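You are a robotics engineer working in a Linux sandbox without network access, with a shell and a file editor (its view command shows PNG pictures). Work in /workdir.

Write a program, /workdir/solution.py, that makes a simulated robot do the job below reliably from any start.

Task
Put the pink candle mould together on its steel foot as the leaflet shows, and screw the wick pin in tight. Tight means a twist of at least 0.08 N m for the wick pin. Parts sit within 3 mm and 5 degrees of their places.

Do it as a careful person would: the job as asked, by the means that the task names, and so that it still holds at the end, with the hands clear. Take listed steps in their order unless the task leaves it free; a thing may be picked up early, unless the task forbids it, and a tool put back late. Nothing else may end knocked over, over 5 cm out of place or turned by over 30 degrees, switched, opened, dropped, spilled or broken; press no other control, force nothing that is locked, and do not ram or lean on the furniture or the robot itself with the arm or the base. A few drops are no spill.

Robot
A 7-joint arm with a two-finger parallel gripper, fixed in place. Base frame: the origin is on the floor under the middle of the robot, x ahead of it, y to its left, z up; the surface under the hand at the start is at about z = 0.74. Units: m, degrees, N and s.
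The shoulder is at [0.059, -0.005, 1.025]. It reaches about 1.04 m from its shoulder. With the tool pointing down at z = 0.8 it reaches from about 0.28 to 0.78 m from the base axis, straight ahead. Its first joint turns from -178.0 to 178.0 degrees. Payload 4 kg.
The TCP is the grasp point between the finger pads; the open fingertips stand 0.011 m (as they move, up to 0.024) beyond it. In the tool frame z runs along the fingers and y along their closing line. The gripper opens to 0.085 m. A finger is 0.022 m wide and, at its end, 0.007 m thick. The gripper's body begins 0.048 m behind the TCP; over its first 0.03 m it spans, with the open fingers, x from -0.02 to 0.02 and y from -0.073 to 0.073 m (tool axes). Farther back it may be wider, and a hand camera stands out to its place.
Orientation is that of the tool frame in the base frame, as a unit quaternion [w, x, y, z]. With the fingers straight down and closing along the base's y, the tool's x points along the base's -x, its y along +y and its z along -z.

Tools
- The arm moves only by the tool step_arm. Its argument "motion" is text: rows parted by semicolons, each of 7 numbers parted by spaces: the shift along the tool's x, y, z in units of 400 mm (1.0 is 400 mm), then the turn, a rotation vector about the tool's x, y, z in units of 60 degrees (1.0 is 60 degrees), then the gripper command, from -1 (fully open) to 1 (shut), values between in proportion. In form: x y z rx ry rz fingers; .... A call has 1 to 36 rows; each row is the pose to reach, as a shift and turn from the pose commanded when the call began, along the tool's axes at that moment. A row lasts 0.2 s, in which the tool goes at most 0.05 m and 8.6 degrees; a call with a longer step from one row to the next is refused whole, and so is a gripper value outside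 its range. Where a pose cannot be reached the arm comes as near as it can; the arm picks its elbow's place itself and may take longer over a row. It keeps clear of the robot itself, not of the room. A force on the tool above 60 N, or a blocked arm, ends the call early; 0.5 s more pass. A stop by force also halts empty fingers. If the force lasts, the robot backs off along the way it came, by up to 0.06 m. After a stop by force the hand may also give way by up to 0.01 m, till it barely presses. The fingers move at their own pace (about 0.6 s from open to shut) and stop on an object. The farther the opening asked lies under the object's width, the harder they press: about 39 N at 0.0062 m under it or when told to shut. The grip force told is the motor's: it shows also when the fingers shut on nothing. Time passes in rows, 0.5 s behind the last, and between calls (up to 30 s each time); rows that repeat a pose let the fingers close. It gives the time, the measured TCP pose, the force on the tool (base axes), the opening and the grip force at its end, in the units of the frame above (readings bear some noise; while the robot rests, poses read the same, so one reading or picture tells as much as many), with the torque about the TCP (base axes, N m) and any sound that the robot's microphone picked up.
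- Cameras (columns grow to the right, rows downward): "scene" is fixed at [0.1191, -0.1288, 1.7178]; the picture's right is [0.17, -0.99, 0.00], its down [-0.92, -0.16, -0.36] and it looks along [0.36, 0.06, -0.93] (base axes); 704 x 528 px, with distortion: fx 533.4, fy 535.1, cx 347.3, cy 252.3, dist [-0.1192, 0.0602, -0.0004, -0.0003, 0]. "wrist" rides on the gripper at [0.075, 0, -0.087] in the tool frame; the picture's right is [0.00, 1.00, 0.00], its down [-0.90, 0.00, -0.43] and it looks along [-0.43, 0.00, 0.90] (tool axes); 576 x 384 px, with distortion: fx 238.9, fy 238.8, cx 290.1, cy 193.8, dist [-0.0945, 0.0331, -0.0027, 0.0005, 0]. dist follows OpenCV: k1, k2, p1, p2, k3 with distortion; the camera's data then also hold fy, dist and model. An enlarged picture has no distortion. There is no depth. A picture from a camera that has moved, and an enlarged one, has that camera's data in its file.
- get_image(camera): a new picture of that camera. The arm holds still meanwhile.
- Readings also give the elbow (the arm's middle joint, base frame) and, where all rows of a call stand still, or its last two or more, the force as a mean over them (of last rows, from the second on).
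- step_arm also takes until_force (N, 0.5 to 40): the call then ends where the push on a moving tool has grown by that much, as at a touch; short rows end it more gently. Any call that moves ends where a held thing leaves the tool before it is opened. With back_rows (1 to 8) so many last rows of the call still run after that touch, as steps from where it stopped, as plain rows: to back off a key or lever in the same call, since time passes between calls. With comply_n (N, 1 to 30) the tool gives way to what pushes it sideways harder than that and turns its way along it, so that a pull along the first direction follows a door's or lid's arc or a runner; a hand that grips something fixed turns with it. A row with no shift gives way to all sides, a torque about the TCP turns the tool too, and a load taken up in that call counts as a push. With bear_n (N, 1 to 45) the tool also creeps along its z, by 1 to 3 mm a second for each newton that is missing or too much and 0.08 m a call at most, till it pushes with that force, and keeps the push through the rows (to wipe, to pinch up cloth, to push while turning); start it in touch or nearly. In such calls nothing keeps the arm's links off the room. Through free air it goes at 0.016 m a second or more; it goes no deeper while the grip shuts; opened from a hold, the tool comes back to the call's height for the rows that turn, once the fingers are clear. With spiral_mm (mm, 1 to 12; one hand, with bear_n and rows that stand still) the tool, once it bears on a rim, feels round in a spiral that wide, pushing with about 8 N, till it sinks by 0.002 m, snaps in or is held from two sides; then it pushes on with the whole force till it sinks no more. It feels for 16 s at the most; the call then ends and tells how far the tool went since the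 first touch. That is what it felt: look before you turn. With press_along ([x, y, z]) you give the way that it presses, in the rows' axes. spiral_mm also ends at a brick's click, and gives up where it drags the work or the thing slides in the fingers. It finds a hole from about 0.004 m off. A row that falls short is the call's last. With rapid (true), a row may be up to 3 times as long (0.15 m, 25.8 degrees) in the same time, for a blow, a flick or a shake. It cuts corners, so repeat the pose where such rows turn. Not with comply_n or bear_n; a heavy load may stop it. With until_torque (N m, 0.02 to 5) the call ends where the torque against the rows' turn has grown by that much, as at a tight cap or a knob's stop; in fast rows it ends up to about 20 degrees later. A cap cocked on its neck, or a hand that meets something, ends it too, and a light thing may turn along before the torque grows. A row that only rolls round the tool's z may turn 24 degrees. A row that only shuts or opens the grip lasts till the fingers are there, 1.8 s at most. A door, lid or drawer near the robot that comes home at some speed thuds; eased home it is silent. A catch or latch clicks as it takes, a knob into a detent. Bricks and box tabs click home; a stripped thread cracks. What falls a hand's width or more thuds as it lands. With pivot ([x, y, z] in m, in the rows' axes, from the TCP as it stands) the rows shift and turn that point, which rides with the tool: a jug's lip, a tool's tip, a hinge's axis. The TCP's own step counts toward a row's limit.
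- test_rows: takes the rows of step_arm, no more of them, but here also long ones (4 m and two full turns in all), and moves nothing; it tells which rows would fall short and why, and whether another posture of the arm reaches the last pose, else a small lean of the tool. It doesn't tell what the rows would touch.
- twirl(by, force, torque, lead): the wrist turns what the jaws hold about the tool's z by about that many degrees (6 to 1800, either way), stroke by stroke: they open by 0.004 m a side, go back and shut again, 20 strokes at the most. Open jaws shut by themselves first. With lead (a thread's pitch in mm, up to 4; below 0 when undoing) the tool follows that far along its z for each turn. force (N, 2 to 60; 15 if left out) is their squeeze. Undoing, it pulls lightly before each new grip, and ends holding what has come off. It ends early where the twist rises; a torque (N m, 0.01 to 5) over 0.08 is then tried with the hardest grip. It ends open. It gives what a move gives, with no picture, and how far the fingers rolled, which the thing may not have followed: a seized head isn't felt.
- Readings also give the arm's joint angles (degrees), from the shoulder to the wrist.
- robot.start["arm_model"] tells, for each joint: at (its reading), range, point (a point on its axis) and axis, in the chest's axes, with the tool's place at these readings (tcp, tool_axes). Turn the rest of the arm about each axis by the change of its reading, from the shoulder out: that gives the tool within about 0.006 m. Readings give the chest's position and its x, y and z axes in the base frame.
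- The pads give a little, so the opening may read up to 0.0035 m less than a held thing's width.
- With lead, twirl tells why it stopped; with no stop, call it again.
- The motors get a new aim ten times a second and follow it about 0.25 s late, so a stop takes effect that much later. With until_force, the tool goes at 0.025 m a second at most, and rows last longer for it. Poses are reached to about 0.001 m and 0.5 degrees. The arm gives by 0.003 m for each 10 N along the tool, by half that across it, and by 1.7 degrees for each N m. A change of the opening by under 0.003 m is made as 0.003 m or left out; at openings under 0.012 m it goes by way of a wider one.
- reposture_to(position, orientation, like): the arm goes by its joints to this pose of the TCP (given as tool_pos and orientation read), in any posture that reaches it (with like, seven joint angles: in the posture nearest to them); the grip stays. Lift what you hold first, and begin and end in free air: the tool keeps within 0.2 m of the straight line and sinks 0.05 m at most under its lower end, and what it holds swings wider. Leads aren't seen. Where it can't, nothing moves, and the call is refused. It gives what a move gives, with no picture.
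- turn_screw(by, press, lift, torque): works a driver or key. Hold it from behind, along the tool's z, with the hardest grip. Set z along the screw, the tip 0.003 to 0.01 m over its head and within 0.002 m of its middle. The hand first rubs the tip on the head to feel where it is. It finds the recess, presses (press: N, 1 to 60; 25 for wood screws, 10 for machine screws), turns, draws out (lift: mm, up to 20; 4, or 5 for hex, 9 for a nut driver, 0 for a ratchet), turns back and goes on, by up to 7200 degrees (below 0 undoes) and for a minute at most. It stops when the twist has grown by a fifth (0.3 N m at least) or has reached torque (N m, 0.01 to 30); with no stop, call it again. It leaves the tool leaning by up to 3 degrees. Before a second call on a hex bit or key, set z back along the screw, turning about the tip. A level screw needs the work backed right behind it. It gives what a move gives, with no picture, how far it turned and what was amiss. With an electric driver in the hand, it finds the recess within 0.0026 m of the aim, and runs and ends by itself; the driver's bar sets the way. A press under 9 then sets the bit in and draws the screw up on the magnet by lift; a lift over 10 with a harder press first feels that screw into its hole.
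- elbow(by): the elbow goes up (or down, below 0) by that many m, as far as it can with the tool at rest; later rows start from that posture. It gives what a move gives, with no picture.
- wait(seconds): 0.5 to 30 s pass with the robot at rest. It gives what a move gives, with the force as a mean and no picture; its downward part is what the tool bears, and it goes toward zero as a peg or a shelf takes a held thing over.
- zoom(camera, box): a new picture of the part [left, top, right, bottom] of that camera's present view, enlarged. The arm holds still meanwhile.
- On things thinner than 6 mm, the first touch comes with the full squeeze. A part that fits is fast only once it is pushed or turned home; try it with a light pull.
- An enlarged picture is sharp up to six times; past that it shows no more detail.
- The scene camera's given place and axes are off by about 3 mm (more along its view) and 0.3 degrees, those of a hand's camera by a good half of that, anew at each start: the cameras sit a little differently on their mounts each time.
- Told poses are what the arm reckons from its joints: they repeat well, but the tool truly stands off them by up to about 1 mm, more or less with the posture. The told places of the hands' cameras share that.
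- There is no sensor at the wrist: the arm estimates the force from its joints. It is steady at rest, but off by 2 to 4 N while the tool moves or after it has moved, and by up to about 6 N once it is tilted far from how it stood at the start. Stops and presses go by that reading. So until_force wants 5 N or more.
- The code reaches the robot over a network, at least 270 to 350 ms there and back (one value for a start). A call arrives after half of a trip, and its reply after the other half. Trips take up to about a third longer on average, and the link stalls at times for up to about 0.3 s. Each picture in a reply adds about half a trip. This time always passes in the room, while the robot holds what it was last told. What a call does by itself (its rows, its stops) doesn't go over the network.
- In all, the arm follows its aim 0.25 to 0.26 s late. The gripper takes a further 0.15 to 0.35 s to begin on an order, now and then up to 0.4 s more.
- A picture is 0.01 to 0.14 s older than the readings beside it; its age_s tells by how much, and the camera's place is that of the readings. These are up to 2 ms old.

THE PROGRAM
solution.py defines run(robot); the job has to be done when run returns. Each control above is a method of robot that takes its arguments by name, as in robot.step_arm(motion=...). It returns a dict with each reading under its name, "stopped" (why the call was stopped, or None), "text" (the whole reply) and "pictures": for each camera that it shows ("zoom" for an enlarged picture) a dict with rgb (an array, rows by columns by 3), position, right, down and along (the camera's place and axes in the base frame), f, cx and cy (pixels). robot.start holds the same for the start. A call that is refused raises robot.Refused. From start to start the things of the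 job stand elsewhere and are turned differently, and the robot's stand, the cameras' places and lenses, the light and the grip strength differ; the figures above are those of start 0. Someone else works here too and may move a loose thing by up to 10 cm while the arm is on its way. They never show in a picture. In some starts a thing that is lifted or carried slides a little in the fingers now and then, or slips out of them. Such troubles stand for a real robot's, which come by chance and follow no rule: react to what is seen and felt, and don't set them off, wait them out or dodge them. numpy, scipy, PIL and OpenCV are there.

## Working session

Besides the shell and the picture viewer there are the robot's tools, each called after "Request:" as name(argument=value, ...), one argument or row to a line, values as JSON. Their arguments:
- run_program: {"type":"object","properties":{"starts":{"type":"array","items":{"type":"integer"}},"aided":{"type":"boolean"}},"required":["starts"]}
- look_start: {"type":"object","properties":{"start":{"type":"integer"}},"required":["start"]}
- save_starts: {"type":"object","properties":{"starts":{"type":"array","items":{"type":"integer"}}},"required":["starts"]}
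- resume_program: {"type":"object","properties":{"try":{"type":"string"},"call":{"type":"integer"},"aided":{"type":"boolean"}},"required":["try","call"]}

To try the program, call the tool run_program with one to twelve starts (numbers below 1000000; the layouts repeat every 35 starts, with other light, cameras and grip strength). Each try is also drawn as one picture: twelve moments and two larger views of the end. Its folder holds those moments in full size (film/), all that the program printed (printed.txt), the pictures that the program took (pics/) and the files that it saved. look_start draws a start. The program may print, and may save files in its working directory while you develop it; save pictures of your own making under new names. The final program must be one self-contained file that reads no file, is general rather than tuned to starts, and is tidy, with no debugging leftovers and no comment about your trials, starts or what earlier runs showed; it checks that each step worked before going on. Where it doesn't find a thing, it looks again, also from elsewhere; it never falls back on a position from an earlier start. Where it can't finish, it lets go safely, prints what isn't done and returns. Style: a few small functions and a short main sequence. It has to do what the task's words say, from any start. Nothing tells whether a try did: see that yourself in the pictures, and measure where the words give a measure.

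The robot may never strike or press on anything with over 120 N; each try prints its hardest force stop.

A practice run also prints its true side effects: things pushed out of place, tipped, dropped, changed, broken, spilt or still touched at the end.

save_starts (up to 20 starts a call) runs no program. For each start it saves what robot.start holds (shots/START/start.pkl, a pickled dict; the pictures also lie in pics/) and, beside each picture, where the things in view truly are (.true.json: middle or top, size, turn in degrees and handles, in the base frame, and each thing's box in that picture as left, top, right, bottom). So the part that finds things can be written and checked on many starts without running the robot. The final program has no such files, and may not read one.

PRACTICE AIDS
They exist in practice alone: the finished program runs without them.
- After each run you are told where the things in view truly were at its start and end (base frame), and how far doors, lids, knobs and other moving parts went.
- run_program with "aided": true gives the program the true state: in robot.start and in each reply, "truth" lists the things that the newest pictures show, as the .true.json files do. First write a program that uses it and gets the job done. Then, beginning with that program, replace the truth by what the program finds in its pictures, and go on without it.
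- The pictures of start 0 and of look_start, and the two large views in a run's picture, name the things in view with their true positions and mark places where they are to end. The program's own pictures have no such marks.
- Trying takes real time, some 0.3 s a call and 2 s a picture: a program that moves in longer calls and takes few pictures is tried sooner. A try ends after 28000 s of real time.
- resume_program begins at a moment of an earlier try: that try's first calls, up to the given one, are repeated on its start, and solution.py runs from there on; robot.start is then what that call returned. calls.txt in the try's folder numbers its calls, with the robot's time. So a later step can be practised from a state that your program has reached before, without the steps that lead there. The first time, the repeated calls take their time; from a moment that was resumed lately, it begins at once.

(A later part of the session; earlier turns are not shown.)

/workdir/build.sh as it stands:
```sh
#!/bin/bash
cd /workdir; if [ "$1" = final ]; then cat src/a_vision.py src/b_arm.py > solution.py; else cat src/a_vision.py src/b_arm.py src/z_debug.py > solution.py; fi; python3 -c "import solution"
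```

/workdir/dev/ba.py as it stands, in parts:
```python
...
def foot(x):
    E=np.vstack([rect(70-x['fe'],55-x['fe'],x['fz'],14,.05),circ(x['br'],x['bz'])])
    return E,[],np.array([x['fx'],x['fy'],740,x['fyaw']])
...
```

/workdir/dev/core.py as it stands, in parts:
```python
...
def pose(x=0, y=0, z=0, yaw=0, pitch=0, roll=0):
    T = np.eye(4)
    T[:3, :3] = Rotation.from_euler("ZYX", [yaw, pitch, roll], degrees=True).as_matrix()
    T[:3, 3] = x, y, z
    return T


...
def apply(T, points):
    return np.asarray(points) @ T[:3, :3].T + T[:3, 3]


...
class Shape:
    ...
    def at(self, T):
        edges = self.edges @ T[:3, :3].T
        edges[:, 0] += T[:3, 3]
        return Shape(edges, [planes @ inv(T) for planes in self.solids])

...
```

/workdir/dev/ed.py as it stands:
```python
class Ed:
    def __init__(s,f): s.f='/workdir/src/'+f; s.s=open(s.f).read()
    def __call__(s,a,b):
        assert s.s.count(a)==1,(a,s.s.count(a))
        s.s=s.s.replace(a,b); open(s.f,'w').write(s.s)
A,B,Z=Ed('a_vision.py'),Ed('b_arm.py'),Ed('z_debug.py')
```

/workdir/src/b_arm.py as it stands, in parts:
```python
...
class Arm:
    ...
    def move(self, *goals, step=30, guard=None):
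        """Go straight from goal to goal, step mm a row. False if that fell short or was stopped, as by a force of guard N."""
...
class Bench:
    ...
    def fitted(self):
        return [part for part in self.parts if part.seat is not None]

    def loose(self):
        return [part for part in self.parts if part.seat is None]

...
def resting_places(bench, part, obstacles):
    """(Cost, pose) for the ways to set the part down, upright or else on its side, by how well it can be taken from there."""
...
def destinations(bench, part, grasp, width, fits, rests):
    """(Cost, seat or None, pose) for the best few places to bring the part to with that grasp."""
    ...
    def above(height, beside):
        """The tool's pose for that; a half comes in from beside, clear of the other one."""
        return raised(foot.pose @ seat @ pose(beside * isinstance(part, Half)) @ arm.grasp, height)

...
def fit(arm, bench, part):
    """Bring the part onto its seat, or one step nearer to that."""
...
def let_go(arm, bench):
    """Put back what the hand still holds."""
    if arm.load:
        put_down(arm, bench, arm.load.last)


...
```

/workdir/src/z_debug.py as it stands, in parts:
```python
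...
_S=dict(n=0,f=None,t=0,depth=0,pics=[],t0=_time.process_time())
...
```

```bash
cd /workdir && sed -n '331,$p' src/b_arm.py
```

```text
def levelled(T):
    return pose(*T[:2, 3], TABLE, heading(T))


# ---------------------------------------------------------------- getting about

def bent_way(poses, body, relief, bulge):
    """The TCP's places when the way bulges sideways, each as low as the body can pass over the relief."""
    k = np.linspace(0, 1, len(poses))[:, None]
    places = poses[:, :3, 3] + 4 * k * (1 - k) * (*bulge, 0)
    points = body @ poses[:, :3, :3].transpose(0, 2, 1) + places[:, None]
    places[:, 2] += (relief[cells(points)] + 15 - points[..., 2]).max(1)
    places[:, 2] = (places[:, 2] - 1.5 * np.maximum(0, cdist(places[:, :2], places[:, :2]) - 8)).max(1)
    return places


def travel(arm, bench, goal):
    """Go to the goal, or to above it. The empty hand goes over everything; a part is carried
    low and round tall things, so that it cannot fall far."""
    start, body = arm.tool, hand(round(arm.width)).points[::2]
    poses = [start] + arm.route(start, goal, np.clip(norm(goal[:3, 3] - start[:3, 3]) / 16, 1, 12) if arm.load else 30)
    poses = np.array([within_reach(T) for T in poses])
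    if arm.load:
        body = np.vstack([body, apply(inv(arm.grasp), arm.load.shape.points)])
        relief = bench.relief(100 * any(thing.pose is None and thing is not arm.load for thing in bench.things()))
        ways = [bent_way(poses, body, relief, bulge) for bulge in itertools.product(range(-120, 121, 20), repeat=2)]
        places = min(ways, key=lambda way: 30 * bench.outside(way).sum() + norm(np.diff(way, axis=0, prepend=[start[:3, 3]]), axis=1)
                     @ (way[:, 2] - min(start[2, 3], goal[2, 3]) + 30))
    else:
        places = bent_way(poses, body, bench.relief(150), (0, 0))
    keep_up = [0, -1] if arm.load else slice(None)
    places[keep_up, 2] = np.maximum(places[keep_up, 2], poses[keep_up, 2, 3])
    poses[:, :3, 3] = places
    if not arm.move(*map(within_reach, poses), step=15 if arm.load else 40):
        raise Setback("the arm was stopped on its way")


def go_home(arm, bench):
    """Go home, and bring the joints back to their plain posture if they have drifted from it."""
    position, orientation = HOME[:3, 3] / 1000, np.roll(Rotation.from_matrix(HOME[:3, :3]).as_quat(), 1)
    for _ in range(12):
        with contextlib.suppress(Setback):
            travel(arm, bench, HOME)
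        if norm(np.subtract(arm.reply["joint angles"], HOME_JOINTS)) < 60:
            return
        if arm.tool[2, 3] < TABLE + 220:    # too low for a swing: ease the wrist first
            arm.move(within_reach(raised(upright(arm.tool), 60)), step=10)
            continue
        with contextlib.suppress(arm.robot.Refused):
            arm.read(arm.robot.reposture_to(position=position.tolist(), orientation=orientation.tolist(), like=HOME_JOINTS))


# ---------------------------------------------------------------- finding things

def search(arm, bench, thing, overview):
    """The pose of a thing that stands upright: look closely at each likely spot of the overview."""
    if thing is bench.pin:
        return None if bench.stand.pose is None else raised(bench.stand.pose, 9.5)
    if thing is bench.leaflet:
        guesses = [pose(*bench.foot.pose[:2, 3] + (150, y), TABLE, yaw) for y in (-80, 0, 80) for yaw in range(-16, 17, 2)]
        found, share = locate(overview, LEAFLET, guesses, 80, RESTING)
        return found if share > 0.3 else None
    if thing is bench.foot and thing.last is not None:
        found, share = locate(overview, thing.shape, [thing.last @ pose(yaw=yaw) for yaw in range(-60, 61, 3)], 120, RESTING)
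        return found if share > SEEN else None
    colour, z, inner, outer = thing.ring
    centre = (600, -100) if thing is bench.foot else bench.foot.pose[:2, 3]
    twins = [part.pose[:2, 3] for part in bench.parts if part.shape is thing.shape and part.pose is not None]
    for x, y in spots(overview, overview.mask(colour), TABLE + z, inner, outer, centre):
        if all(norm(twin - (x, y)) > 35 for twin in twins):
            guesses = thing.turned(pose(x, y, TABLE) @ pose(*-thing.shape.points.mean(0)[:2]))
            picture = arm.look(apply(guesses[0], thing.shape.points), 35, bench.others())
            found, share = locate(picture, thing.shape, guesses, 24, RESTING, thing.colour)
            if share > SEEN and all(norm(twin - found[:2, 3]) > 5 for twin in twins):
                bench.places.append(found[:2, 3])
                return found
    return None


def likely_places(bench, part, overview):
    """Where the centre of a lost part may be: where the table has changed, or on the mould. Nearest first."""
    overview.heeded[:] = 1
    for thing in [bench.stand] + bench.parts:
        if thing.pose is not None and (thing.shape is part.shape or part.colour in ("steel", "black")):
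            overview.ignore(apply(thing.pose, thing.shape.points))
    mask = overview.mask(part.colour) * overview.changes(bench.first_view, TABLE)
    places = [np.array([x, y, TABLE + 26]) for x, y in spots(overview, mask, TABLE + 20, 0, part.size, bench.foot.pose[:2, 3])]
    places += [apply(raised(bench.foot.pose @ bench.free_seats(part)[0], z), part.centre) for z in range(15, min(part.entry + 20, 70), 45)]
    if part is bench.pin and bench.stand.pose is not None:
        places.append(apply(raised(bench.stand.pose, 9.5), part.centre))
    last = apply(part.last, part.centre)
    if not any(norm(place - last) < 20 for place in places) and last[2] < TABLE + 80:
        places.append(np.r_[last[:2], TABLE + 26])
    return sorted(places, key=lambda place: norm(place[:2] - last[:2]))


def fits_on_seats(pictures, bench, part):
    return [refine(pictures, part.shape, bench.foot.pose @ seat, (1, 1, 1, 1, 1, 1), part.colour) for seat in bench.free_seats(part)[:2]]


def hunt(arm, bench, part, overview):
    """The pose of a lost part, which may lie any way up: look at each likely place from three sides."""
    fits = []
    for place in likely_places(bench, part, overview):
        pictures = []
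        for x, y, z in place + [(-40, 110, 290), (-200, 0, 290), (-40, -110, 290)]:
            travel(arm, bench, pose(max(340, x), y, z) @ LOOKING)
            pictures.append(arm.look([place], 150 if part is bench.pin else 85, bench.others()))
            for twin in bench.parts:
                if twin.shape is part.shape and twin.pose is not None:
                    pictures[-1].ignore(apply(twin.pose, twin.shape.points))
        found, share = part.find(pictures, place)
        core = apply(found, part.shape.points[norm(part.shape.points - part.centre, axis=1) < 45])
        fits += [(found, share * (bench.headroom(core) > -9))] + fits_on_seats(pictures, bench, part)
        if best(fits)[1] > 0.52:
            break
    found, share = best(fits)
    return None if share < 0.4 else part.settled(found)


def check_known(bench, overview):
    """Give up the pose of what is no longer there, among the standing things and the fitted parts that could be knocked off."""
    def is_there(thing):
        overview.blockers = bench.others(thing)
        found, share = refine([overview], thing.shape, thing.pose, RESTING, thing.colour)
        return share > 0.25 and norm(found[:3, 3] - thing.pose[:3, 3]) < 6

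    for thing in bench.things():
        if thing.pose is not None and thing is not bench.leaflet and stands(thing.pose) and not is_there(thing):
            thing.lose()
    for part in bench.fitted():
        if bench.foot.pose is not None and (len(bench.fitted()) <= 2 or isinstance(part, Funnel)):
            seat = part.seat
            bench.set_seat(part, None)
            if is_there(part):
                bench.set_seat(part, seat)
            else:
                part.lose()
    overview.blockers = Shape()


def survey(arm, bench):
    """Check from above where everything is; look from elsewhere too until the next part is found."""
    go_home(arm, bench)
    arm.opening = OPEN
    for n, shift in enumerate([(0, 0, 0), (70, -150, -30), (70, 140, -30), (160, 0, -30)]):
        travel(arm, bench, pose(*shift) @ HOME)
        if not arm.calibrated:
            arm.calibrate()
        overview = arm.look(rectangle(300, 400, TABLE) + (arm.tool[0, 3] + 260, arm.tool[1, 3], 0), 0)
        bench.first_view = bench.first_view or overview
        if n == 0:
            check_known(bench, overview)
        for thing in bench.things():
            if thing.pose is None and (thing is bench.foot or bench.foot.pose is not None) and (thing.last is None or thing not in bench.parts):
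                thing.pose = search(arm, bench, thing, overview)
        if bench.foot.pose is None:
            continue
        for part in bench.fitted():
            part.pose = bench.foot.pose @ part.seat
        for part in bench.loose():
            if part.pose is None and part.last is not None:
                part.pose = hunt(arm, bench, part, overview)
        if all(part.pose is not None for part in bench.loose()[:1]):
            return
    raise Impasse(f"the {'foot' if bench.foot.pose is None else bench.loose()[0].name} is not to be seen")


def sight_foot(arm, bench, shape, radius):
    """A picture of the foot and of a shape at or above it; the foot's pose is taken from it."""
    foot = bench.foot
    picture = arm.look(np.vstack([shape.points, apply(foot.pose, foot.shape.points)]), 8, bench.others(foot) + shape)
    found, share = locate(picture, foot.shape, [foot.pose], radius - 1, (radius, radius, 0.1, 0.01, 0.01, radius / 2))
    if share < 0.3:
        raise Setback("the foot is not where it was")
    foot.pose = levelled(found)
    return picture


def inspect(arm, bench, part):
    """Measure the part from close by, and note whether it sits on its seat. Returns its turn since it was last seen."""
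    before, shape = part.pose, part.shape.at(part.pose)
    bench.set_seat(part, None)
    on_mould = norm(before[:2, 3] - bench.foot.pose[:2, 3]) < 10
    picture = sight_foot(arm, bench, shape, 2.5) if on_mould else arm.look(shape.points, 14)
    picture.blockers = bench.others(part) + arm.fingers()
    guesses = part.turned(before) if part.shape is FUNNEL and not on_mould else [before]
    freedom = (3, 3, 3, 1, 1, 0.01) if part is bench.pin else RESTING if stands(before) else (3, 3, 3, 3, 3, 3)
    found, share = locate(picture, part.shape, guesses, 3 if on_mould else 10, freedom, part.colour)
    if on_mould:
        found, share = best([(found, share - 0.03)] + fits_on_seats([picture], bench, part))
    if share < SEEN:
        part.lose()
        raise Setback(f"the {part.name} is not where it was")
    part.pose = part.settled(found @ pose(yaw=180) if part.period == 180 and found[:3, 0] @ before[:3, 0] < 0 else found)
    for seat in bench.free_seats(part):
        if (abs(to_vector(inv(bench.foot.pose @ seat) @ found)) < part.play).all():
            bench.set_seat(part, seat)
    return norm(to_vector(inv(before) @ part.pose)[3:])


# ---------------------------------------------------------------- choosing a grasp

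def strain(T, rise):
    """How awkward a tool pose is that must also be held some way higher. A wrist bent upward may flip over."""
    excess = 0
    for U in (T, raised(T, rise)):
        bend, downward = wrist_bend(U)
        excess = max(excess, stretch(U) - REACH, (280 - stretch(U)) / 10, bend - 108, (10 - downward) / 4)
    return lean(T) + lean(T) ** 2 / 60 + 0.04 * abs(wrist_roll(T)) + 2 * max(0, abs(wrist_roll(T)) - 150) + 10 * excess


def crowding(bench, tool, width, obstacles):
    """A cost for the hand coming close to the obstacles, the table or the wall behind it, at that pose and on its way there."""
    points = apply(inv(tool), obstacles.points)
    points = points[(abs(points[:, :2]) < 110).all(1) & (points[:, 2] < 40)]
    gap = hand(width).clearance(np.vstack([points + (0, 0, back) for back in (0, 20, 45)] + [(0, 0, 999)]))
    behind = apply(tool, WRIST)[0] - bench.foot.pose[0, 3] - 160
    return 3 * max(0, 6 - gap) + 150 * max(0, 1 - min(gap, bench.headroom(apply(tool, hand(width).points)))) + 3 * max(0, behind)


def resting_places(bench, part, obstacles):
    """(Cost, pose) for the ways to set the part down, upright or else on its side, by how well it can be taken from there."""
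    righting = [(grasp, width) for grasp, width, fits in part.grasps() if lean(grasp) < 56 and (fits or part is not bench.pin)]
    lies = [(350, pose(pitch=90) @ pose(yaw=spin)) for spin in range(0, 360, 90)] + [(100, np.eye(4))] * (part is not bench.pin)
    for (cost, lie), spot, yaw in itertools.product(lies, bench.free_spots(part), range(0, 360, 30)):
        points = apply(lie, part.shape.points)
        T = pose(*spot, TABLE - 1, yaw) @ pose(*-(points.min(0) + points.max(0))[:2] / 2, -points[:, 2].min()) @ lie
        room = cdist(apply(T, part.shape.points[::8])[:, :2], obstacles.points[::3, :2]).min()
        ways = cheapest((strain(T @ grasp, 20), T @ grasp, width) for grasp, width in righting if lean(T @ grasp) < 56)
        if room > 12 and ways:
            yield cost + 2 * bench.outside(apply(T, part.shape.points)).max() + min(extra + crowding(bench, tool, width + 14, obstacles) for extra, tool, width in ways[:6]), T


def destinations(bench, part, grasp, width, fits, rests):
    """(Cost, seat or None, pose) for the best few places to bring the part to with that grasp."""
    seats = [(strain(bench.foot.pose @ seat @ grasp, part.entry), seat, bench.foot.pose @ seat) for seat in bench.free_seats(part) if fits]
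    spots = []
    for cost, T in rests:
        if lean(T @ grasp) < 56:
            drop = max(0, TABLE + 3 - apply(T @ grasp, hand(width).points)[:, 2].min())
            spots.append((cost + 4 * drop + strain(T @ grasp, 20), None, raised(T, drop)))
    return cheapest(seats)[:3] + cheapest(spots)[:3]


def cheapest(options):
    return sorted(options, key=lambda option: option[0])


def plan(arm, bench, part):
    """How to take the part and where to: the grasp, its width, the seat (None where the
    part has to be set down better first), and the pose in which it is to be let go."""
    obstacles, options = bench.others(part), []
    rests, with_part = list(resting_places(bench, part, obstacles)), obstacles + part.shape.at(part.pose)
    for grasp, width, fits in part.grasps():
        tool = part.pose @ grasp
        if lean(tool) < 56:
            cost = (strain(tool, 65 if part is bench.pin else 20) + crowding(bench, tool, width + 14, with_part)
                    + 0.3 * width + 10 * (part.shape is HALF and grasp[0, 0] < 0)
                    + 150 * sum(np.exp(-(norm(to_vector(inv(earlier) @ tool)) / 40) ** 2) for earlier in part.tried))
            options += [(cost + extra + crowding(bench, T @ grasp, width + 8, obstacles), grasp, width, seat, T)
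                        for extra, seat, T in destinations(bench, part, grasp, width, fits, rests)]
    for _, grasp, width, seat, T in cheapest(options)[:200]:
        if arm.can_follow(within_reach(part.pose @ grasp @ pose(z=-45)), part.pose @ grasp, raised(T @ grasp, part.entry * (seat is not None)), T @ grasp):
            return grasp, width, seat, T
    part.lose()
    raise Setback(f"there is no way to take the {part.name}")


# ---------------------------------------------------------------- handling a part

def pick(arm, part, grasp, width):
    """Close in on the part and grip it."""
    tool = part.pose @ grasp
    part.lose()
    arm.move(within_reach(tool @ pose(z=-45)))
    arm.move(tool, step=5, guard=8)
    if norm(arm.tool[:3, 3] - tool[:3, 3]) < 4:
        arm.grip(width - 10)
    if not -3 < arm.width - width < 2.5:
        part.tried.append(tool)
        arm.grip(width + 14)
        raise Setback(f"the fingers missed the {part.name}")
    arm.load, arm.grasp = part, grasp


def release(arm, back):
    """Open the fingers a little and draw them back."""
    arm.load = None
    arm.grip(max(arm.opening, arm.width) + 12)
    arm.move(within_reach(arm.tool @ pose(z=-back)), step=10)


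def put_down(arm, bench, T):
    travel(arm, bench, T @ arm.grasp)
    arm.move(T @ arm.grasp, step=3, guard=8)
    arm.load.last = T
    release(arm, 45)


def measure(arm, bench, radius):
    """See the held part and the mould in one picture, and correct the grasp by it."""
    part = arm.load
    picture = sight_foot(arm, bench, part.shape.at(arm.tool @ inv(arm.grasp)), radius)
    picture.blockers = bench.others() + arm.fingers()
    guesses = [arm.tool @ pose(z=12 + slid, pitch=pitch) @ pose(z=-12) for slid in (5, 0, 10) for pitch in np.arange(-12, 13, 1.5)]
    flat = isinstance(part, (Half, Band))
    freedom = (4, 0.7, 4, 0.7 if flat else 1.5, 6, 0.7 if flat else 3)
    tool, share = locate(picture, part.shape.at(inv(arm.grasp)), guesses, 8, freedom, part.colour)
    held = tool @ inv(arm.grasp)
    if isinstance(part, Funnel):        # it may roll between the pads
        held, share = best(refine([picture], FUNNEL, held @ pose(yaw=yaw), (1, 1, 1, 1, 1, 5)) for yaw in range(-18, 19, 3))
    if share < SEEN:
        raise Setback(f"the {part.name} is not to be seen in the hand")
    arm.grasp = inv(held) @ arm.tool


def set_in(arm, bench, seat):
    """Carry the held part to the mould, line it up by sight and lower it onto its seat."""
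    part, foot = arm.load, bench.foot

    def above(height, beside):
        """The tool's pose for that; a half comes in from beside, clear of the other one."""
        return raised(foot.pose @ seat @ pose(beside * isinstance(part, Half)) @ arm.grasp, height)

    travel(arm, bench, above(part.entry, 20))
    measure(arm, bench, 6)
    for guard in (10, 15, 20):
        over = above(part.entry, 4)
        arm.move(within_reach(raised(over, max(0, arm.tool[2, 3] - over[2, 3]))), step=8)
        arm.move(over, step=5, guard=10)
        measure(arm, bench, 1.5)
        arm.move(above(part.entry, 0.25), step=3)
        arm.move(above(0, 0.25), step=3, guard=guard)
        short = arm.tool[2, 3] - above(0, 0)[2, 3]
        if short < 1.5 or (short < 20 and guard == 20 and isinstance(part, (Band, Pin))):   # these can drop the last bit
            part.pose = foot.pose @ seat
            return release(arm, part.entry + 30 if isinstance(part, Band) else 45)
        arm.move(above(part.entry, 0.25), step=5)
    raise Setback(f"the {part.name} does not go onto its seat")


def fit(arm, bench, part):
    """Bring the part onto its seat, or one step nearer to that."""
    go_home(arm, bench)
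    grasp, width, seat, target = plan(arm, bench, part)
    arm.opening = width + 14
    travel(arm, bench, part.pose @ grasp @ pose(z=-45))
    if not arm.move(within_reach(part.pose @ grasp @ pose(z=-45)), step=5, guard=10):
        part.tried.append(part.pose @ grasp)
        part.lose()
        raise Setback(f"something is in the way to the {part.name}")
    if inspect(arm, bench, part) > 15 or part.seat is not None:
        return
    pick(arm, part, grasp, width)
    if seat is None:
        part.tried.append(arm.tool)
        return put_down(arm, bench, target)
    set_in(arm, bench, seat)
    if part is bench.pin:               # it is inspected from straight above, before it is screwed in
        return bench.set_seat(part, seat)
    inspect(arm, bench, part)
    if part.seat is None:
        raise Setback(f"the {part.name} does not sit right")


def screw_in(arm, bench):
    """Take the knob from straight above and turn it until it holds the torque twice running."""
    pin, facing, turned = bench.pin, pose(yaw=bearing(bench.foot.pose)) @ DOWN, 0
    arm.opening = 40
    travel(arm, bench, pose(*apply(pin.pose, (0, 0, 190))) @ facing)
    inspect(arm, bench, pin)
    if pin.seat is None or not arm.move(pose(*apply(pin.pose, (0, 0, 147))) @ facing, step=5, guard=8):
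        raise Setback("the fingers do not get round the wick pin's knob")
    for _ in range(8):
        reply = arm.robot.twirl(by=1800, lead=0.7, torque=0.16)
        arm.read(reply)
        turned += reply["fingers rolled"]
        if "torque" in (reply["stopped"] or "") and reply["fingers rolled"] < 15:
            break
    else:
        raise Impasse("the wick pin does not come tight")
    if turned < 1200:
        raise Impasse("the wick pin is tight before it is all the way down")


def let_go(arm, bench):
    """Put back what the hand still holds."""
    if arm.load:
        put_down(arm, bench, arm.load.last)


def assemble(arm, bench):
    """Fit the parts in their order, going by what is seen afresh after each part and each setback."""
    for _ in range(30):
        try:
            let_go(arm, bench)
            survey(arm, bench)
            if bench.loose():
                fit(arm, bench, bench.loose()[0])
            if not bench.loose():
                return screw_in(arm, bench)
        except (Setback, arm.robot.Refused) as setback:
            print(f"Trying again: {setback}.")
    raise Impasse("there were too many setbacks")


def run(robot):
    arm, bench = Arm(robot), Bench()
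    arm.calibrate()
    try:
        assemble(arm, bench)
        print("The mould is together and the wick pin is tight.")
    except Impasse as impasse:
        print(f"Stopped: {impasse}. Not done:", *[f"fitting the {part.name}," for part in bench.loose()], "tightening the wick pin.")
        with contextlib.suppress(Setback, robot.Refused):
            let_go(arm, bench)
    arm.move(within_reach(raised(arm.tool, 80)), step=15)
```

```bash
cd /workdir && ./build.sh && tail -1 solution.py && cat dev/ev2.sh && ls runs | tail -3
```

```text
_SEED,_RANGE,_WHICH=4,(8,65),('half','band','funnel','pin')
#!/bin/bash
# ev2.sh run t0 n : plan/fit/grip events
grep "SLIP\|!!!\|tumbled\|PLAN\|inspect.*share\|measure.*share\|stopped in\| grip " /workdir/runs/$1/log.txt | grep -v "fits_on\|twirl\|grip \[ *400\. " | awk -v a=$2 '$1>=a' | sed 's/  */ /g; s/\[ /\[/g; s/ d \[.*//; s/ F \[[^]]*\]//; s/ j \[[^]]*\]//; s/array//; s/Trying again: //; s/locate_tumbled//; s/ 1043 black//; s/stopped in row [0-9]*://; s/\(\.\)[0-9]\([], ]\)/\2/g; s/\.\([], ]\)/\1/g; s/, / /g; s/-0\([] ]\)/0\1/g' | cut -c1-${W:-140} | head -${3:-30}
034_start84
034_start85
034_start86
```

Request:
run_program(
  starts=[87],
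)

```text
start 87: the program ran to its end; ended at 1773 s after 516 calls; force stops 0; side effects: sm half0 is still touched; picture: runs/035_start87/film.png
truly, at the start (base frame, m): pink mould half middle [0.704, -0.18, 0.786], turned -2.0 degrees; pink mould half middle [0.693, -0.301, 0.786], turned -44.0 degrees; blue mould band middle [0.465, -0.07, 0.746], turned 79.0 degrees; yellow mould band middle [0.602, -0.269, 0.746], turned -76.0 degrees; red mould band middle [0.499, -0.17, 0.746], turned -66.0 degrees; mould funnel middle [0.653, 0.029, 0.754], turned 169.0 degrees; wick pin middle [0.496, 0.121, 0.82], turned -2.0 degrees; pin stand middle [0.495, 0.123, 0.767], turned -92.0 degrees
truly, at the end (base frame, m): pink mould half middle [0.55, -0.008, 0.866], turned -24.0 degrees; pink mould half middle [0.613, -0.203, 0.773], turned -90.0 degrees; blue mould band middle [0.465, -0.07, 0.746], turned 79.0 degrees; yellow mould band middle [0.602, -0.269, 0.746], turned -76.0 degrees; red mould band middle [0.499, -0.17, 0.746], turned -66.0 degrees; mould funnel middle [0.653, 0.029, 0.754], turned 169.0 degrees; wick pin middle [0.496, 0.121, 0.82], turned -2.0 degrees; pin stand middle [0.495, 0.123, 0.767], turned -92.0 degrees; steel mould foot middle [0.608, -0.135, 0.757], turned -90.0 degrees; leaflet middle [0.857, -0.1, 0.873], turned -93.0 degrees
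Trying again: the mould half slipped out of the fingers.
Trying again: the mould half slipped out of the fingers.
Trying again: the mould half does not go onto its seat.
Trying again: the arm was stopped on its way.
Trying again: the mould half slipped out of the fingers.
Trying again: the mould half does not go onto its seat.
Trying again: the arm was stopped on its way.
Trying again: the mould half does not go onto its seat.
Trying again: the mould half does not go onto its seat.
Trying again: the arm was stopped on its way.
Trying again: the mould half slipped out of the fingers.
Trying again: the mould half slipped out of the fingers.
Trying again: the mould half does not go onto its seat.
Trying again: the arm was stopped on its way.
Trying again: the mould half does not go onto its seat.
Stopped: dev cap. Not done: fitting the mould half, fitting the mould half, fitting the blue band, fitting the yellow band, fitting the red band, fitting the funnel, fitting the wick pin, tightening the wick pin.
```

```bash
cd /workdir && dev/ev2.sh 035_start87 0 70
```

```text
 19 PLAN mould half at [689 -178 740 -1 0 0 ] grasp [12 0 94 0 0 0 ] 35 lean 0 0 seat 4.6s
 31 locate v012 inspect 485 pink share 0.86 [689 -180 740 -1 0 0 ]
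 37 grip [701 -180 834 -1 0 0 ] w 35 
 41 locate v013 measure 485 pink share 0.82 [608 -165 883 -90 0 179]
 45 locate v014 measure 485 pink share 0.78 [607 -150 872 -89 0 -179]
 51 grip [607 -147 851 -89 0 0] w 47 
 53 locate v015 inspect 485 pink share 0.84 [607 -135 756 -90 0 0]
 63 PLAN mould half at [682 -289 740 -44 0 0 ] grasp [12 0 94 0 0 0 ] 35 lean 0 0 seat 3.9s
 74 locate v017 inspect 485 pink share 0.86 [682 -290 740 -44 0 0]
 80 grip [691 -299 834 -44 0 0 ] w 34 
 87 locate v018 measure 485 pink share 0.76 [608 -101 883 89 0 -179]
 91 SLIP at [608 -118 884 89 0 0 ] set_in fit w 47.199999999999996 INJECTED: left the tool []
 91 !!! the mould half slipped out of the fingers.
 109  v020 find 485 pink share 0.75 [607 -135 791 89 -51 0]
 148  v023 find 485 pink share 0.22 [608 -166 788 -81 78 9]
 186  v026 find 485 pink share 0.73 [607 -179 794 -90 52 0]
 220 PLAN mould half at [607 -110 755 89 -51 0] grasp [25 0 97 0 30 0 ] 35 lean 21 30 seat 4.5s
 232 locate v029 inspect 485 pink share 0.86 [607 -110 756 90 -50 0 ]
 238 grip [607 -169 837 90 -20 0 ] w 34 
 239 SLIP at [608 -170 898 90 -20 0] travel set_in w 25  the held thing left the tool; the commanded pose is now the measured one []
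 239 !!! the mould half slipped out of the fingers.
 255  v031 find 485 pink share 0.40 [607 -141 755 91 35 -179]
 294  v034 find 485 pink share 0.15 [600 -142 812 91 0 -177]
 333  v037 find 485 pink share 0.40 [608 -141 755 90 36 179]
 372  v040 find 485 pink share 0.32 [607 -102 759 91 -56 179]
 409  v043 find 485 pink share 0.61 [607 -209 771 89 77 178]
 443 PLAN mould half at [607 -170 792 89 77 178] grasp [1 0 28 0 -50 0 ] 50 lean 53 50 ('table' ([547 0 739  90  0  0 ])) 3.5s
 461 locate v046 inspect 485 pink share 0.80 [607 -170 793 89 76 178]
 467 grip [607 -198 785 -88 53 0] w 50 
 485 grip [548 2 769 89 -50 0 ] w 62 
 513  v048 find 485 pink share 0.70 [548 12 781 89 0 0]
 546 PLAN mould half at [548 0 740 89 0 0 ] grasp [12 0 94 0 0 0 ] 35 lean 0 0 seat 4.7s
 559 locate v051 inspect 485 pink share 0.82 [548 0 740 90 0 0 ]
 565 grip [548 12 834 90 0 0 ] w 34 
 573 locate v052 measure 485 pink share 0.81 [607 -167 933 -90 0 -179]
 578 set_in [608 -150 891 -89 0 0] ('OFF' ([0 0 -19 0  0 0])) w 34  the force on the tool changed by as much as was asked; the commanded pos
 578 locate v053 measure 485 pink share 0.81 [608 -151 891 -89 0 179]
 584 set_in [610 -152 889 -90 0 0] ('OFF' ([6 -2 -38 0 0 0])) w 35  the force on the tool changed by as much as was asked; the commanded pos
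 588 set_in [610 -151 888 -89 0 0] ('OFF' ([0 -1 -16 0 0 0])) w 34  the force on the tool changed by as much as was asked; the commanded pos
 588 locate v054 measure 485 pink share 0.81 [610 -153 890 -90 3 179]
 593 set_in [610 -147 888 -90 -4 0] ('OFF' ([4 -2 -38 0 0 0])) w 35  the force on the tool changed by as much as was asked; the commanded po
 597 set_in [610 -147 888 -89 -4 0] ('OFF' ([0 -2  -18  0 0 0])) w 35  the force on the tool changed by as much as was asked; the commanded 
 597 locate v055 measure 485 pink share 0.84 [609 -148 889 -89 -2 -179]
 602 set_in [612 -143 889 -89 -6 0] ('OFF' ([3 -3 -39 0 0 0])) w 35  the force on the tool changed by as much as was asked; the commanded po
 604 !!! the mould half does not go onto its seat.
 610 !!! the arm was stopped on its way.
 615 grip [548 10 833 90 -6 0] w 47 
 635  v057 find 485 pink share 0.72 [547 31 782 90 0 0]
 669 PLAN mould half at [547 19 740 90 0 0 ] grasp [12 0 94 0 0 0 ] 35 lean 0 0 seat 4.5s
 682 locate v060 inspect 485 pink share 0.85 [548 18 740 90 0 0 ]
 687 grip [548 31 834 90 0 0 ] w 34 
 696 SLIP at [600 -136 913 -77 0 0] travel set_in w 25  the held thing left the tool; the commanded pose is now the measured one []
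 696 !!! the mould half slipped out of the fingers.
 713  v062 find 485 pink share 0.08 [583 -96 826 56 -13 50]
 753  v065 find 485 pink share 0.66 [555 -41 760 64 -66 -96]
 794 PLAN mould half at [588 -68 751 64 -66 -96] grasp [31 0 18 0 90 0 ] 50 lean 24 0 ('table' ([525 -24  739  -120  -90  0 ])) 3.5s
 809 locate v068 inspect 485 pink share 0.81 [588 -68 751 64 -65 -96]
 815 grip [578 -47 779 -31 -2 -23] w 50 
 822 put_down [535 -8 777 -119 0 0] ('OFF' ([0 0 -7 0 0 0])) w 50  the force on the tool changed by as much as was asked; the commanded pose
 823 grip [535 -8 777 -119 0 0] w 62 
 842  v070 find 485 pink share 0.60 [547 14 751 -153 -89 33]
 875 PLAN mould half at [526 -22 739 -153 -89 33] grasp [27 0 28 180 -50 0 ] 50 lean 40 50 ('table' ([548 30 739  -90  0  0 ])) 3.0s
 890 locate v073 inspect 485 pink share 0.82 [525 -22 739 -30 -89 -89]
 896 grip [540 2 767 60 40 0] w 50 
 905 grip [548 2 767 90 -50 0 ] w 62 
 930  v075 find 485 pink share 0.77 [548 19 781 -90 0 0]
 963 PLAN mould half at [548 31 740 -90 0 0 ] grasp [12 0 94 0 0 0 ] 35 lean 0 0 seat 4.3s
 976 locate v078 inspect 485 pink share 0.87 [549 31 739 -90 0 0 ]
 982 grip [549 19 834 -90 0 0 ] w 34 
 988 locate v079 measure 485 pink share 0.81 [608 -167 933 -90 0 -180 ]
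```

View /workdir/runs/035_start87/film.png

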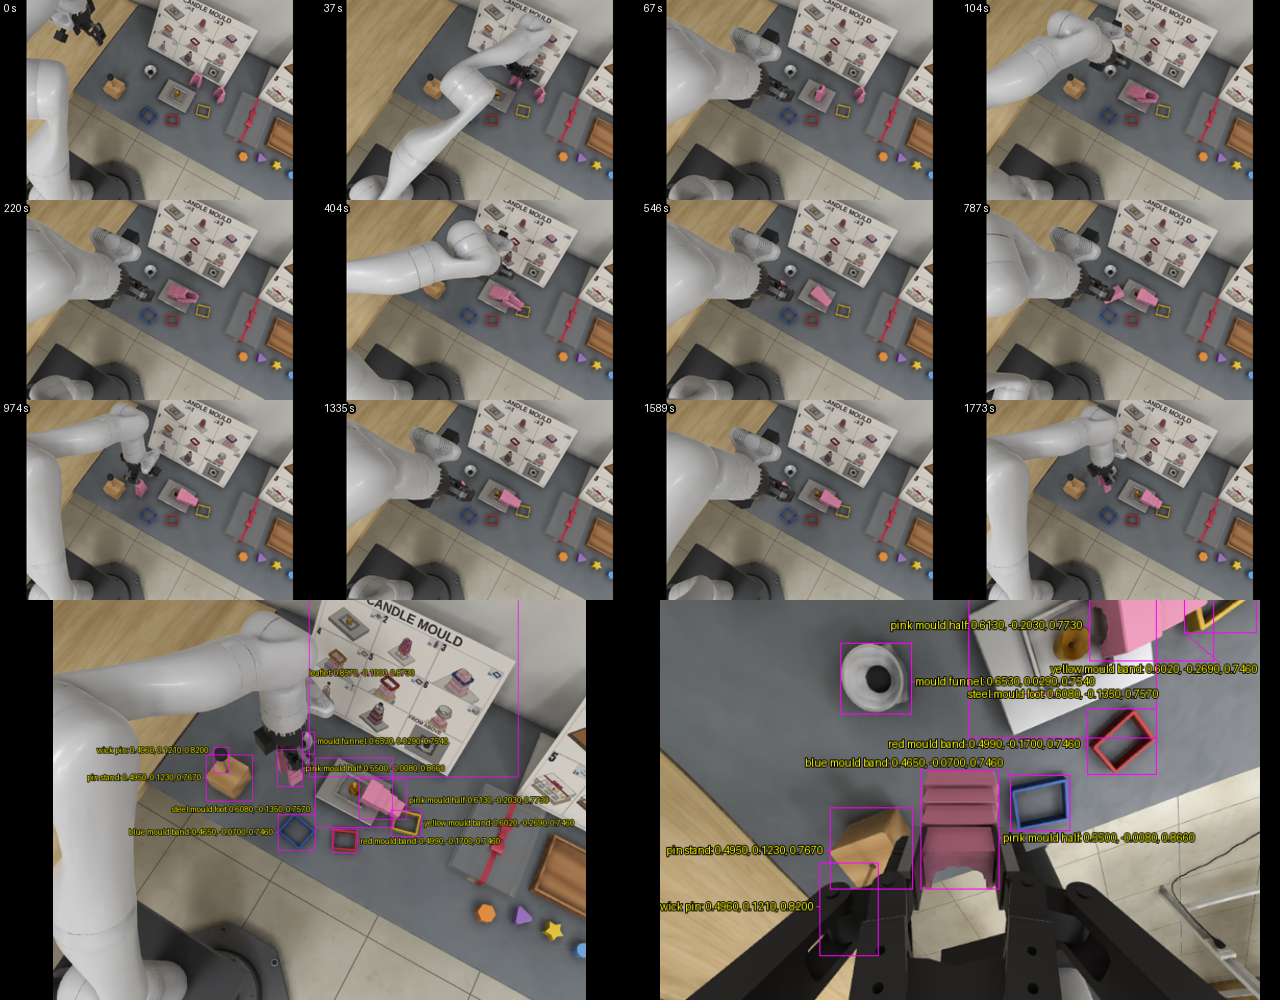

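```bash
cd /workdir && awk '$1>=600 && $1<=616' runs/035_start87/log.txt | cut -c1-260; echo; tail -12 runs/035_start87/log.txt | cut -c1-260; awk '$1>=228 && $1<=240' runs/035_start87/log.txt | cut -c1-200
```

```text
 600.7 set_in [ 610.9 -145.6  888.6  -90.    -5.6    0.6] ('OFF', array([  3. ,  -2.6, -17.7,   0.5,  -1. ,   0.1])) w 35.1 F [-2.5, 0.9, 32.6] j [ 16  51  57  76 -39  70 -49]  
 602.8 set_in [ 612.1 -143.9  889.3  -89.7   -6.5    0.1] ('OFF', array([  3.8,  -3.8, -39.4,   0.1,  -0.2,  -0.3])) w 35.1 F [-0.5, 0.0, 7.9] j [ 16  51  57  76 -38  70 -50] stopped in row 6: the force on the tool changed by as much as was asked; the commande
 604.3 set_in [ 611.2 -145.   888.5  -90.    -6.3    0.8] ('OFF', array([  2.4,  -2.9, -17.7,   0.8,  -0.3,   0.1])) w 35.1 F [-0.5, 2.0, 31.4] j [ 16  51  57  77 -38  69 -50]  
 604.3 !!! Trying again: the mould half does not go onto its seat.
 610.9 travel [548.7   5.7 834.7  60.5  -5.9   0. ] ('OFF', array([-2.4,  1.5, 13.8, -0.2, -0.7,  0.5])) w 34.9 F [4.5, -1.5, 11.4] j [  4  36  10  98 -16  44  76]  
 610.9 !!! Trying again: the arm was stopped on its way.
 613.2 travel [544.7  11.  841.   89.9  -6.6   1.1] ('OFF', array([-0.4, -3.8,  7.7,  1. , -0.1,  0.1])) w 34.9 F [0.8, -0.3, 0.0] j [ -2  38   1  94 -10  50 100]  
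 614.5 put_down [548.6  10.6 833.7  90.   -6.6   0.1]  w 34.9 F [0.6, -0.5, 0.7] j [ -2  38   1  95 -10  48 100]  
 615.9 grip [548.6  10.6 833.7  90.   -6.6   0.1]  w 47.2 F [0.3, 0.2, 2.3] j [ -2  38   1  95 -10  48 100]  

1757.0 set_in [ 609.3 -148.9  885.8  -89.3    1.2    0.4] ('OFF', array([-2.4, -1.1, -0.1,  0. , -0.6, -0.5])) w 34.9 F [0.4, 5.1, 22.6] j [ -2  44  27  74 -22  67 -58]  
1758.4 set_in [ 608.9 -148.7  885.9  -89.3    0.6    0.3] ('OFF', array([ -2.8,  -0.8, -14.1,  -0. ,  -0. ,  -0.5])) w 34.9 F [0.7, -0.8, 0.7] j [ -1  44  27  74 -21  66 -59] stopped in row 3: the force on the tool changed by as much as was asked; the commande
1758.4    locate v136 sight_foot 968  share 0.58 [ 608.1 -134.4  740.    90.1    0.     0. ] d [-0.   0.2 -0.   0.   0.   0. ]
1758.4    locate v136 measure 485 pink share 0.80 [ 608.5 -148.9  887.9  -89.2    0.7 -179.6] d [-0.2 -0.  -1.5 -0.   0.  -0.2]
1761.6 set_in [ 608.8 -147.1  885.5  -90.5    0.1    0.2] ('OFF', array([ -0.8,  -0.9, -15.2,  -0.1,   0.6,   0.4])) w 34.9 F [-4.7, 0.6, 23.8] j [ -1  44  28  74 -21  66 -60]  
1763.7 set_in [ 609.1 -147.2  885.7  -90.5    0.5    0.3] ('OFF', array([ -1. ,  -1.4, -36.4,  -0.1,   0.1,   0.4])) w 34.9 F [0.6, -2.7, 4.0] j [ -1  44  28  74 -21  66 -60] stopped in row 6: the force on the tool changed by as much as was asked; the commande
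1765.3 set_in [ 608.9 -147.4  885.5  -90.     0.5    0.5] ('OFF', array([ -0.5,  -1. , -15.2,   0.1,   0.1,  -0.1])) w 34.9 F [-2.7, 2.0, 25.2] j [ -1  44  27  74 -21  66 -60]  
1765.3 !!! Trying again: the mould half does not go onto its seat.
1765.3 !!! Stopped: dev cap. Not done: fitting the mould half, fitting the mould half, fitting the blue band, fitting the yellow band, fitting the red band, fitting the funnel, fitting the wick pin, tightening the wick pin.
1770.8 travel [550.5  -6.9 833.1 -24.2   1.3   0.1] ('OFF', array([-1.4,  1.6, 15.2, -0.3, -0.7,  0.2])) w 34.9 F [0.3, 0.7, 1.4] j [  4  39   9  94  -8  50 -16]  
1772.8 run [550.5  -6.9 913.1 -24.2   1.3   0.1]  w 34.9 F [0.6, -0.2, -1.0] j [  5  32  10  88  -7  61 -17]  
1772.8 CPU 1932.829417495
 229.8 travel [ 608.3 -185.9  919.3   90.1  -21.     0.2]  w 49.1 F [1.3, -1.5, 0.5] j [-29  50  -2  56 -17  85 121]  
 232.4 fit [ 608.3 -185.9  878.7   90.1  -21.     0.2]  w 49.1 F [2.5, 0.5, 2.6] j [-29  52  -2  59 -17  80 123]  
 232.4    locate v029 inspect 485 pink share 0.86 [ 607.6 -110.5  756.    90.1  -50.7    0. ] d [ 0.2  0.2  0.6 -0.1  0.3  0.1]
 234.0 pick [ 607.8 -185.5  879.6   90.1  -20.7    0. ]  w 49.1 F [0.2, 0.3, 1.8] j [-29  52  -2  60 -17  79 123]  
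 236.8 pick [ 607.7 -169.6  837.5   90.1  -20.7    0. ]  w 49.1 F [1.0, 0.6, 1.5] j [-28  53  -1  65 -18  72 124]  
 238.2 grip [ 607.7 -169.6  837.5   90.1  -20.7    0. ]  w 34.9 F [1.2, -0.8, 1.0] j [-28  53  -2  65 -18  72 124]  
 239.9 SLIP at [ 608.8 -170.1  898.    90.3  -20.5   -0.5] travel set_in w 25.2 stopped in row 5: the held thing left the tool; the commanded pose is now the measured one []
 239.9 !!! Trying again: the mould half slipped out of the fingers.
```

```bash
cd /workdir && cat > dev/e.py <<'EOF'
from ed import *
B('''    def free_seats(self, part):
''','''    def in_the_way(self):
        """The loose parts that lie where the mould is to stand, the topmost first."""
        lying = [part for part in self.loose() if part.pose is not None
                 and cdist(apply(part.pose, part.shape.points)[:, :2], [self.foot.pose[:2, 3]]).min() < 40]
        return sorted(lying, key=lambda part: -apply(part.pose, part.centre)[2])

    def is_due(self, part):
        return part.shape is self.loose()[0].shape and self.in_the_way() in ([], [part])

    def free_seats(self, part):
''')
B('''    rests, with_part = list(resting_places(bench, part, obstacles)), obstacles + part.shape.at(part.pose)
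''','''    rests, with_part, due = list(resting_places(bench, part, obstacles)), obstacles + part.shape.at(part.pose), bench.is_due(part)
''')
B('''destinations(bench, part, grasp, width, fits, rests)]''','''destinations(bench, part, grasp, width, fits and due, rests)]''')
B('''                fit(arm, bench, bench.loose()[0])''','''                fit(arm, bench, (bench.in_the_way() + bench.loose())[0])''')
B('''        arm.move(above(part.entry, 0.25), step=3)
''','''        arm.move(above(part.entry, 0.25), step=3, guard=10)
''')
B('''        arm.move(above(part.entry, 0.25), step=5)
''','''        arm.move(above(max(part.entry, short + 8), 0.25), step=5)
''')
B('''        with contextlib.suppress(Setback, robot.Refused):
            let_go(arm, bench)
''','''        for _ in range(3):
            with contextlib.suppress(Setback, robot.Refused):
                let_go(arm, bench)
''')
EOF
cd dev && python3 e.py && cd .. && ./build.sh && echo ok
```

```text
ok
```

Request:
run_program(
  starts=[87],
)

```text
start 87: the program ran to its end; ended at 543 s after 144 calls; force stops 0; side effects: sm blue on the floor; picture: runs/036_start87/film.png
truly, at the start (base frame, m): pink mould half middle [0.704, -0.18, 0.786], turned -2.0 degrees; pink mould half middle [0.693, -0.301, 0.786], turned -44.0 degrees; blue mould band middle [0.465, -0.07, 0.746], turned 79.0 degrees; yellow mould band middle [0.602, -0.269, 0.746], turned -76.0 degrees; red mould band middle [0.499, -0.17, 0.746], turned -66.0 degrees; mould funnel middle [0.653, 0.029, 0.754], turned 169.0 degrees; wick pin middle [0.496, 0.121, 0.82], turned -2.0 degrees; pin stand middle [0.495, 0.123, 0.767], turned -92.0 degrees
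truly, at the end (base frame, m): pink mould half middle [0.608, -0.15, 0.802], turned -90.0 degrees; pink mould half middle [0.608, -0.12, 0.802], turned 90.0 degrees; blue mould band middle [-0.018, -0.283, 0.006], turned -174.0 degrees; yellow mould band middle [0.602, -0.269, 0.746], turned -76.0 degrees; red mould band middle [0.499, -0.17, 0.746], turned -66.0 degrees; mould funnel middle [0.653, 0.029, 0.754], turned 169.0 degrees; wick pin middle [0.496, 0.121, 0.82], turned -2.0 degrees
Trying again: the mould half slipped out of the fingers.
Trying again: the blue band slipped out of the fingers.
Stopped: the blue band is not to be seen. Not done: fitting the blue band, fitting the yellow band, fitting the red band, fitting the funnel, fitting the wick pin, tightening the wick pin.
```

```bash
cd /workdir && dev/ev2.sh 036_start87 0 40
```

```text
 19 PLAN mould half at [689 -179 740 -1 0 0 ] grasp [12 0 94 0 0 0 ] 35 lean 0 0 seat 4.2s
 30 locate v012 inspect 485 pink share 0.85 [689 -180 740 -1 0 0]
 36 grip [701 -180 834 -1 0 0 ] w 34 
 41 locate v013 measure 485 pink share 0.79 [608 -166 883 -89 0 -179]
 45 locate v014 measure 485 pink share 0.80 [607 -150 872 -89 0 179]
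 51 grip [608 -147 851 -89 0 0] w 47 
 52 locate v015 inspect 485 pink share 0.82 [608 -134 756 -89 0 0]
 62 PLAN mould half at [682 -290 740 -44 0 0 ] grasp [12 0 94 0 0 0 ] 35 lean 0 0 seat 3.8s
 73 locate v017 inspect 485 pink share 0.87 [682 -290 740 -44 0 0 ]
 79 grip [691 -299 834 -44 0 0 ] w 34 
 82 SLIP at [691 -252 855 -28 0 0] travel set_in w 25  the held thing left the tool; the commanded pose is now the measured one []
 82 !!! the mould half slipped out of the fingers.
 98  v019 find 485 pink share 0.77 [691 -255 781 -29 0 0]
 133 PLAN mould half at [681 -249 740 -29 0 0 ] grasp [12 0 94 0 0 0 ] 35 lean 0 0 seat 3.9s
 144 locate v022 inspect 485 pink share 0.83 [681 -249 740 -29 0 0]
 150 grip [692 -255 834 -29 0 0 ] w 34 
 156 locate v023 measure 485 pink share 0.80 [607 -100 877 90 0 -179]
 159 locate v024 measure 485 pink share 0.76 [607 -119 878 90 0 179]
 166 grip [608 -123 857 90 0 0] w 46 
 167 locate v025 inspect 485 pink share 0.72 [608 -134 756 90 0 0 ]
 177 PLAN blue band at [464 -69 740 79 0 0 ] grasp [0 0 20 -90 0 0 ] 62 lean 0 0 seat 5.1s
 192 locate v027 inspect 332 blue share 0.80 [464 -69 739 79 0 0 ]
 198 grip [464 -69 760 -10 0 0 ] w 62 
 203 SLIP at [596 -130 881 0 0 0 ] travel set_in w 74 INJECTED: left the tool ['heard: thud thud']
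 203 !!! the blue band slipped out of the fingers.
 224  v029 find 332 blue share 0.00 [643 -107 780 -5 -5 -5 ]
 263  v032 find 332 blue share 0.00 [643 -107 825 -5 -5 -5 ]
 304  v036 find 332 blue share 0.00 [643 -107 780 -5 -5 -5 ]
 344  v039 find 332 blue share 0.00 [643 -107 825 -5 -5 -5 ]
 389  v043 find 332 blue share 0.00 [642 -106 780 -5 -5 -5 ]
 428  v046 find 332 blue share 0.00 [643 -107 825 -5 -5 -5 ]
 470  v050 find 332 blue share 0.00 [643 -107 780 -5 -5 -5 ]
 510  v053 find 332 blue share 0.00 [643 -107 825 -5 -5 -5 ]
 510 !!! Stopped: the blue band is not to be seen Not done: fitting the blue band fitting the yellow band fitting the red band fitting the f
```

```bash
cd /workdir && cat > dev/e.py <<'EOF'
from ed import *
Z("_FAULT=0.45;","_FAULT=1;")
Z("if c==1 and rng.random()<_FAULT","if c==1 and _S['bench'].fitted() and rng.random()<_FAULT")
Z("_SEED,_RANGE,_WHICH=4,(8,65),('half','band','funnel','pin')","_SEED,_RANGE,_WHICH=5,(18,36),('half',)")
EOF
cd dev && python3 e.py && cd .. && ./build.sh && echo ok
```

```text
ok
```

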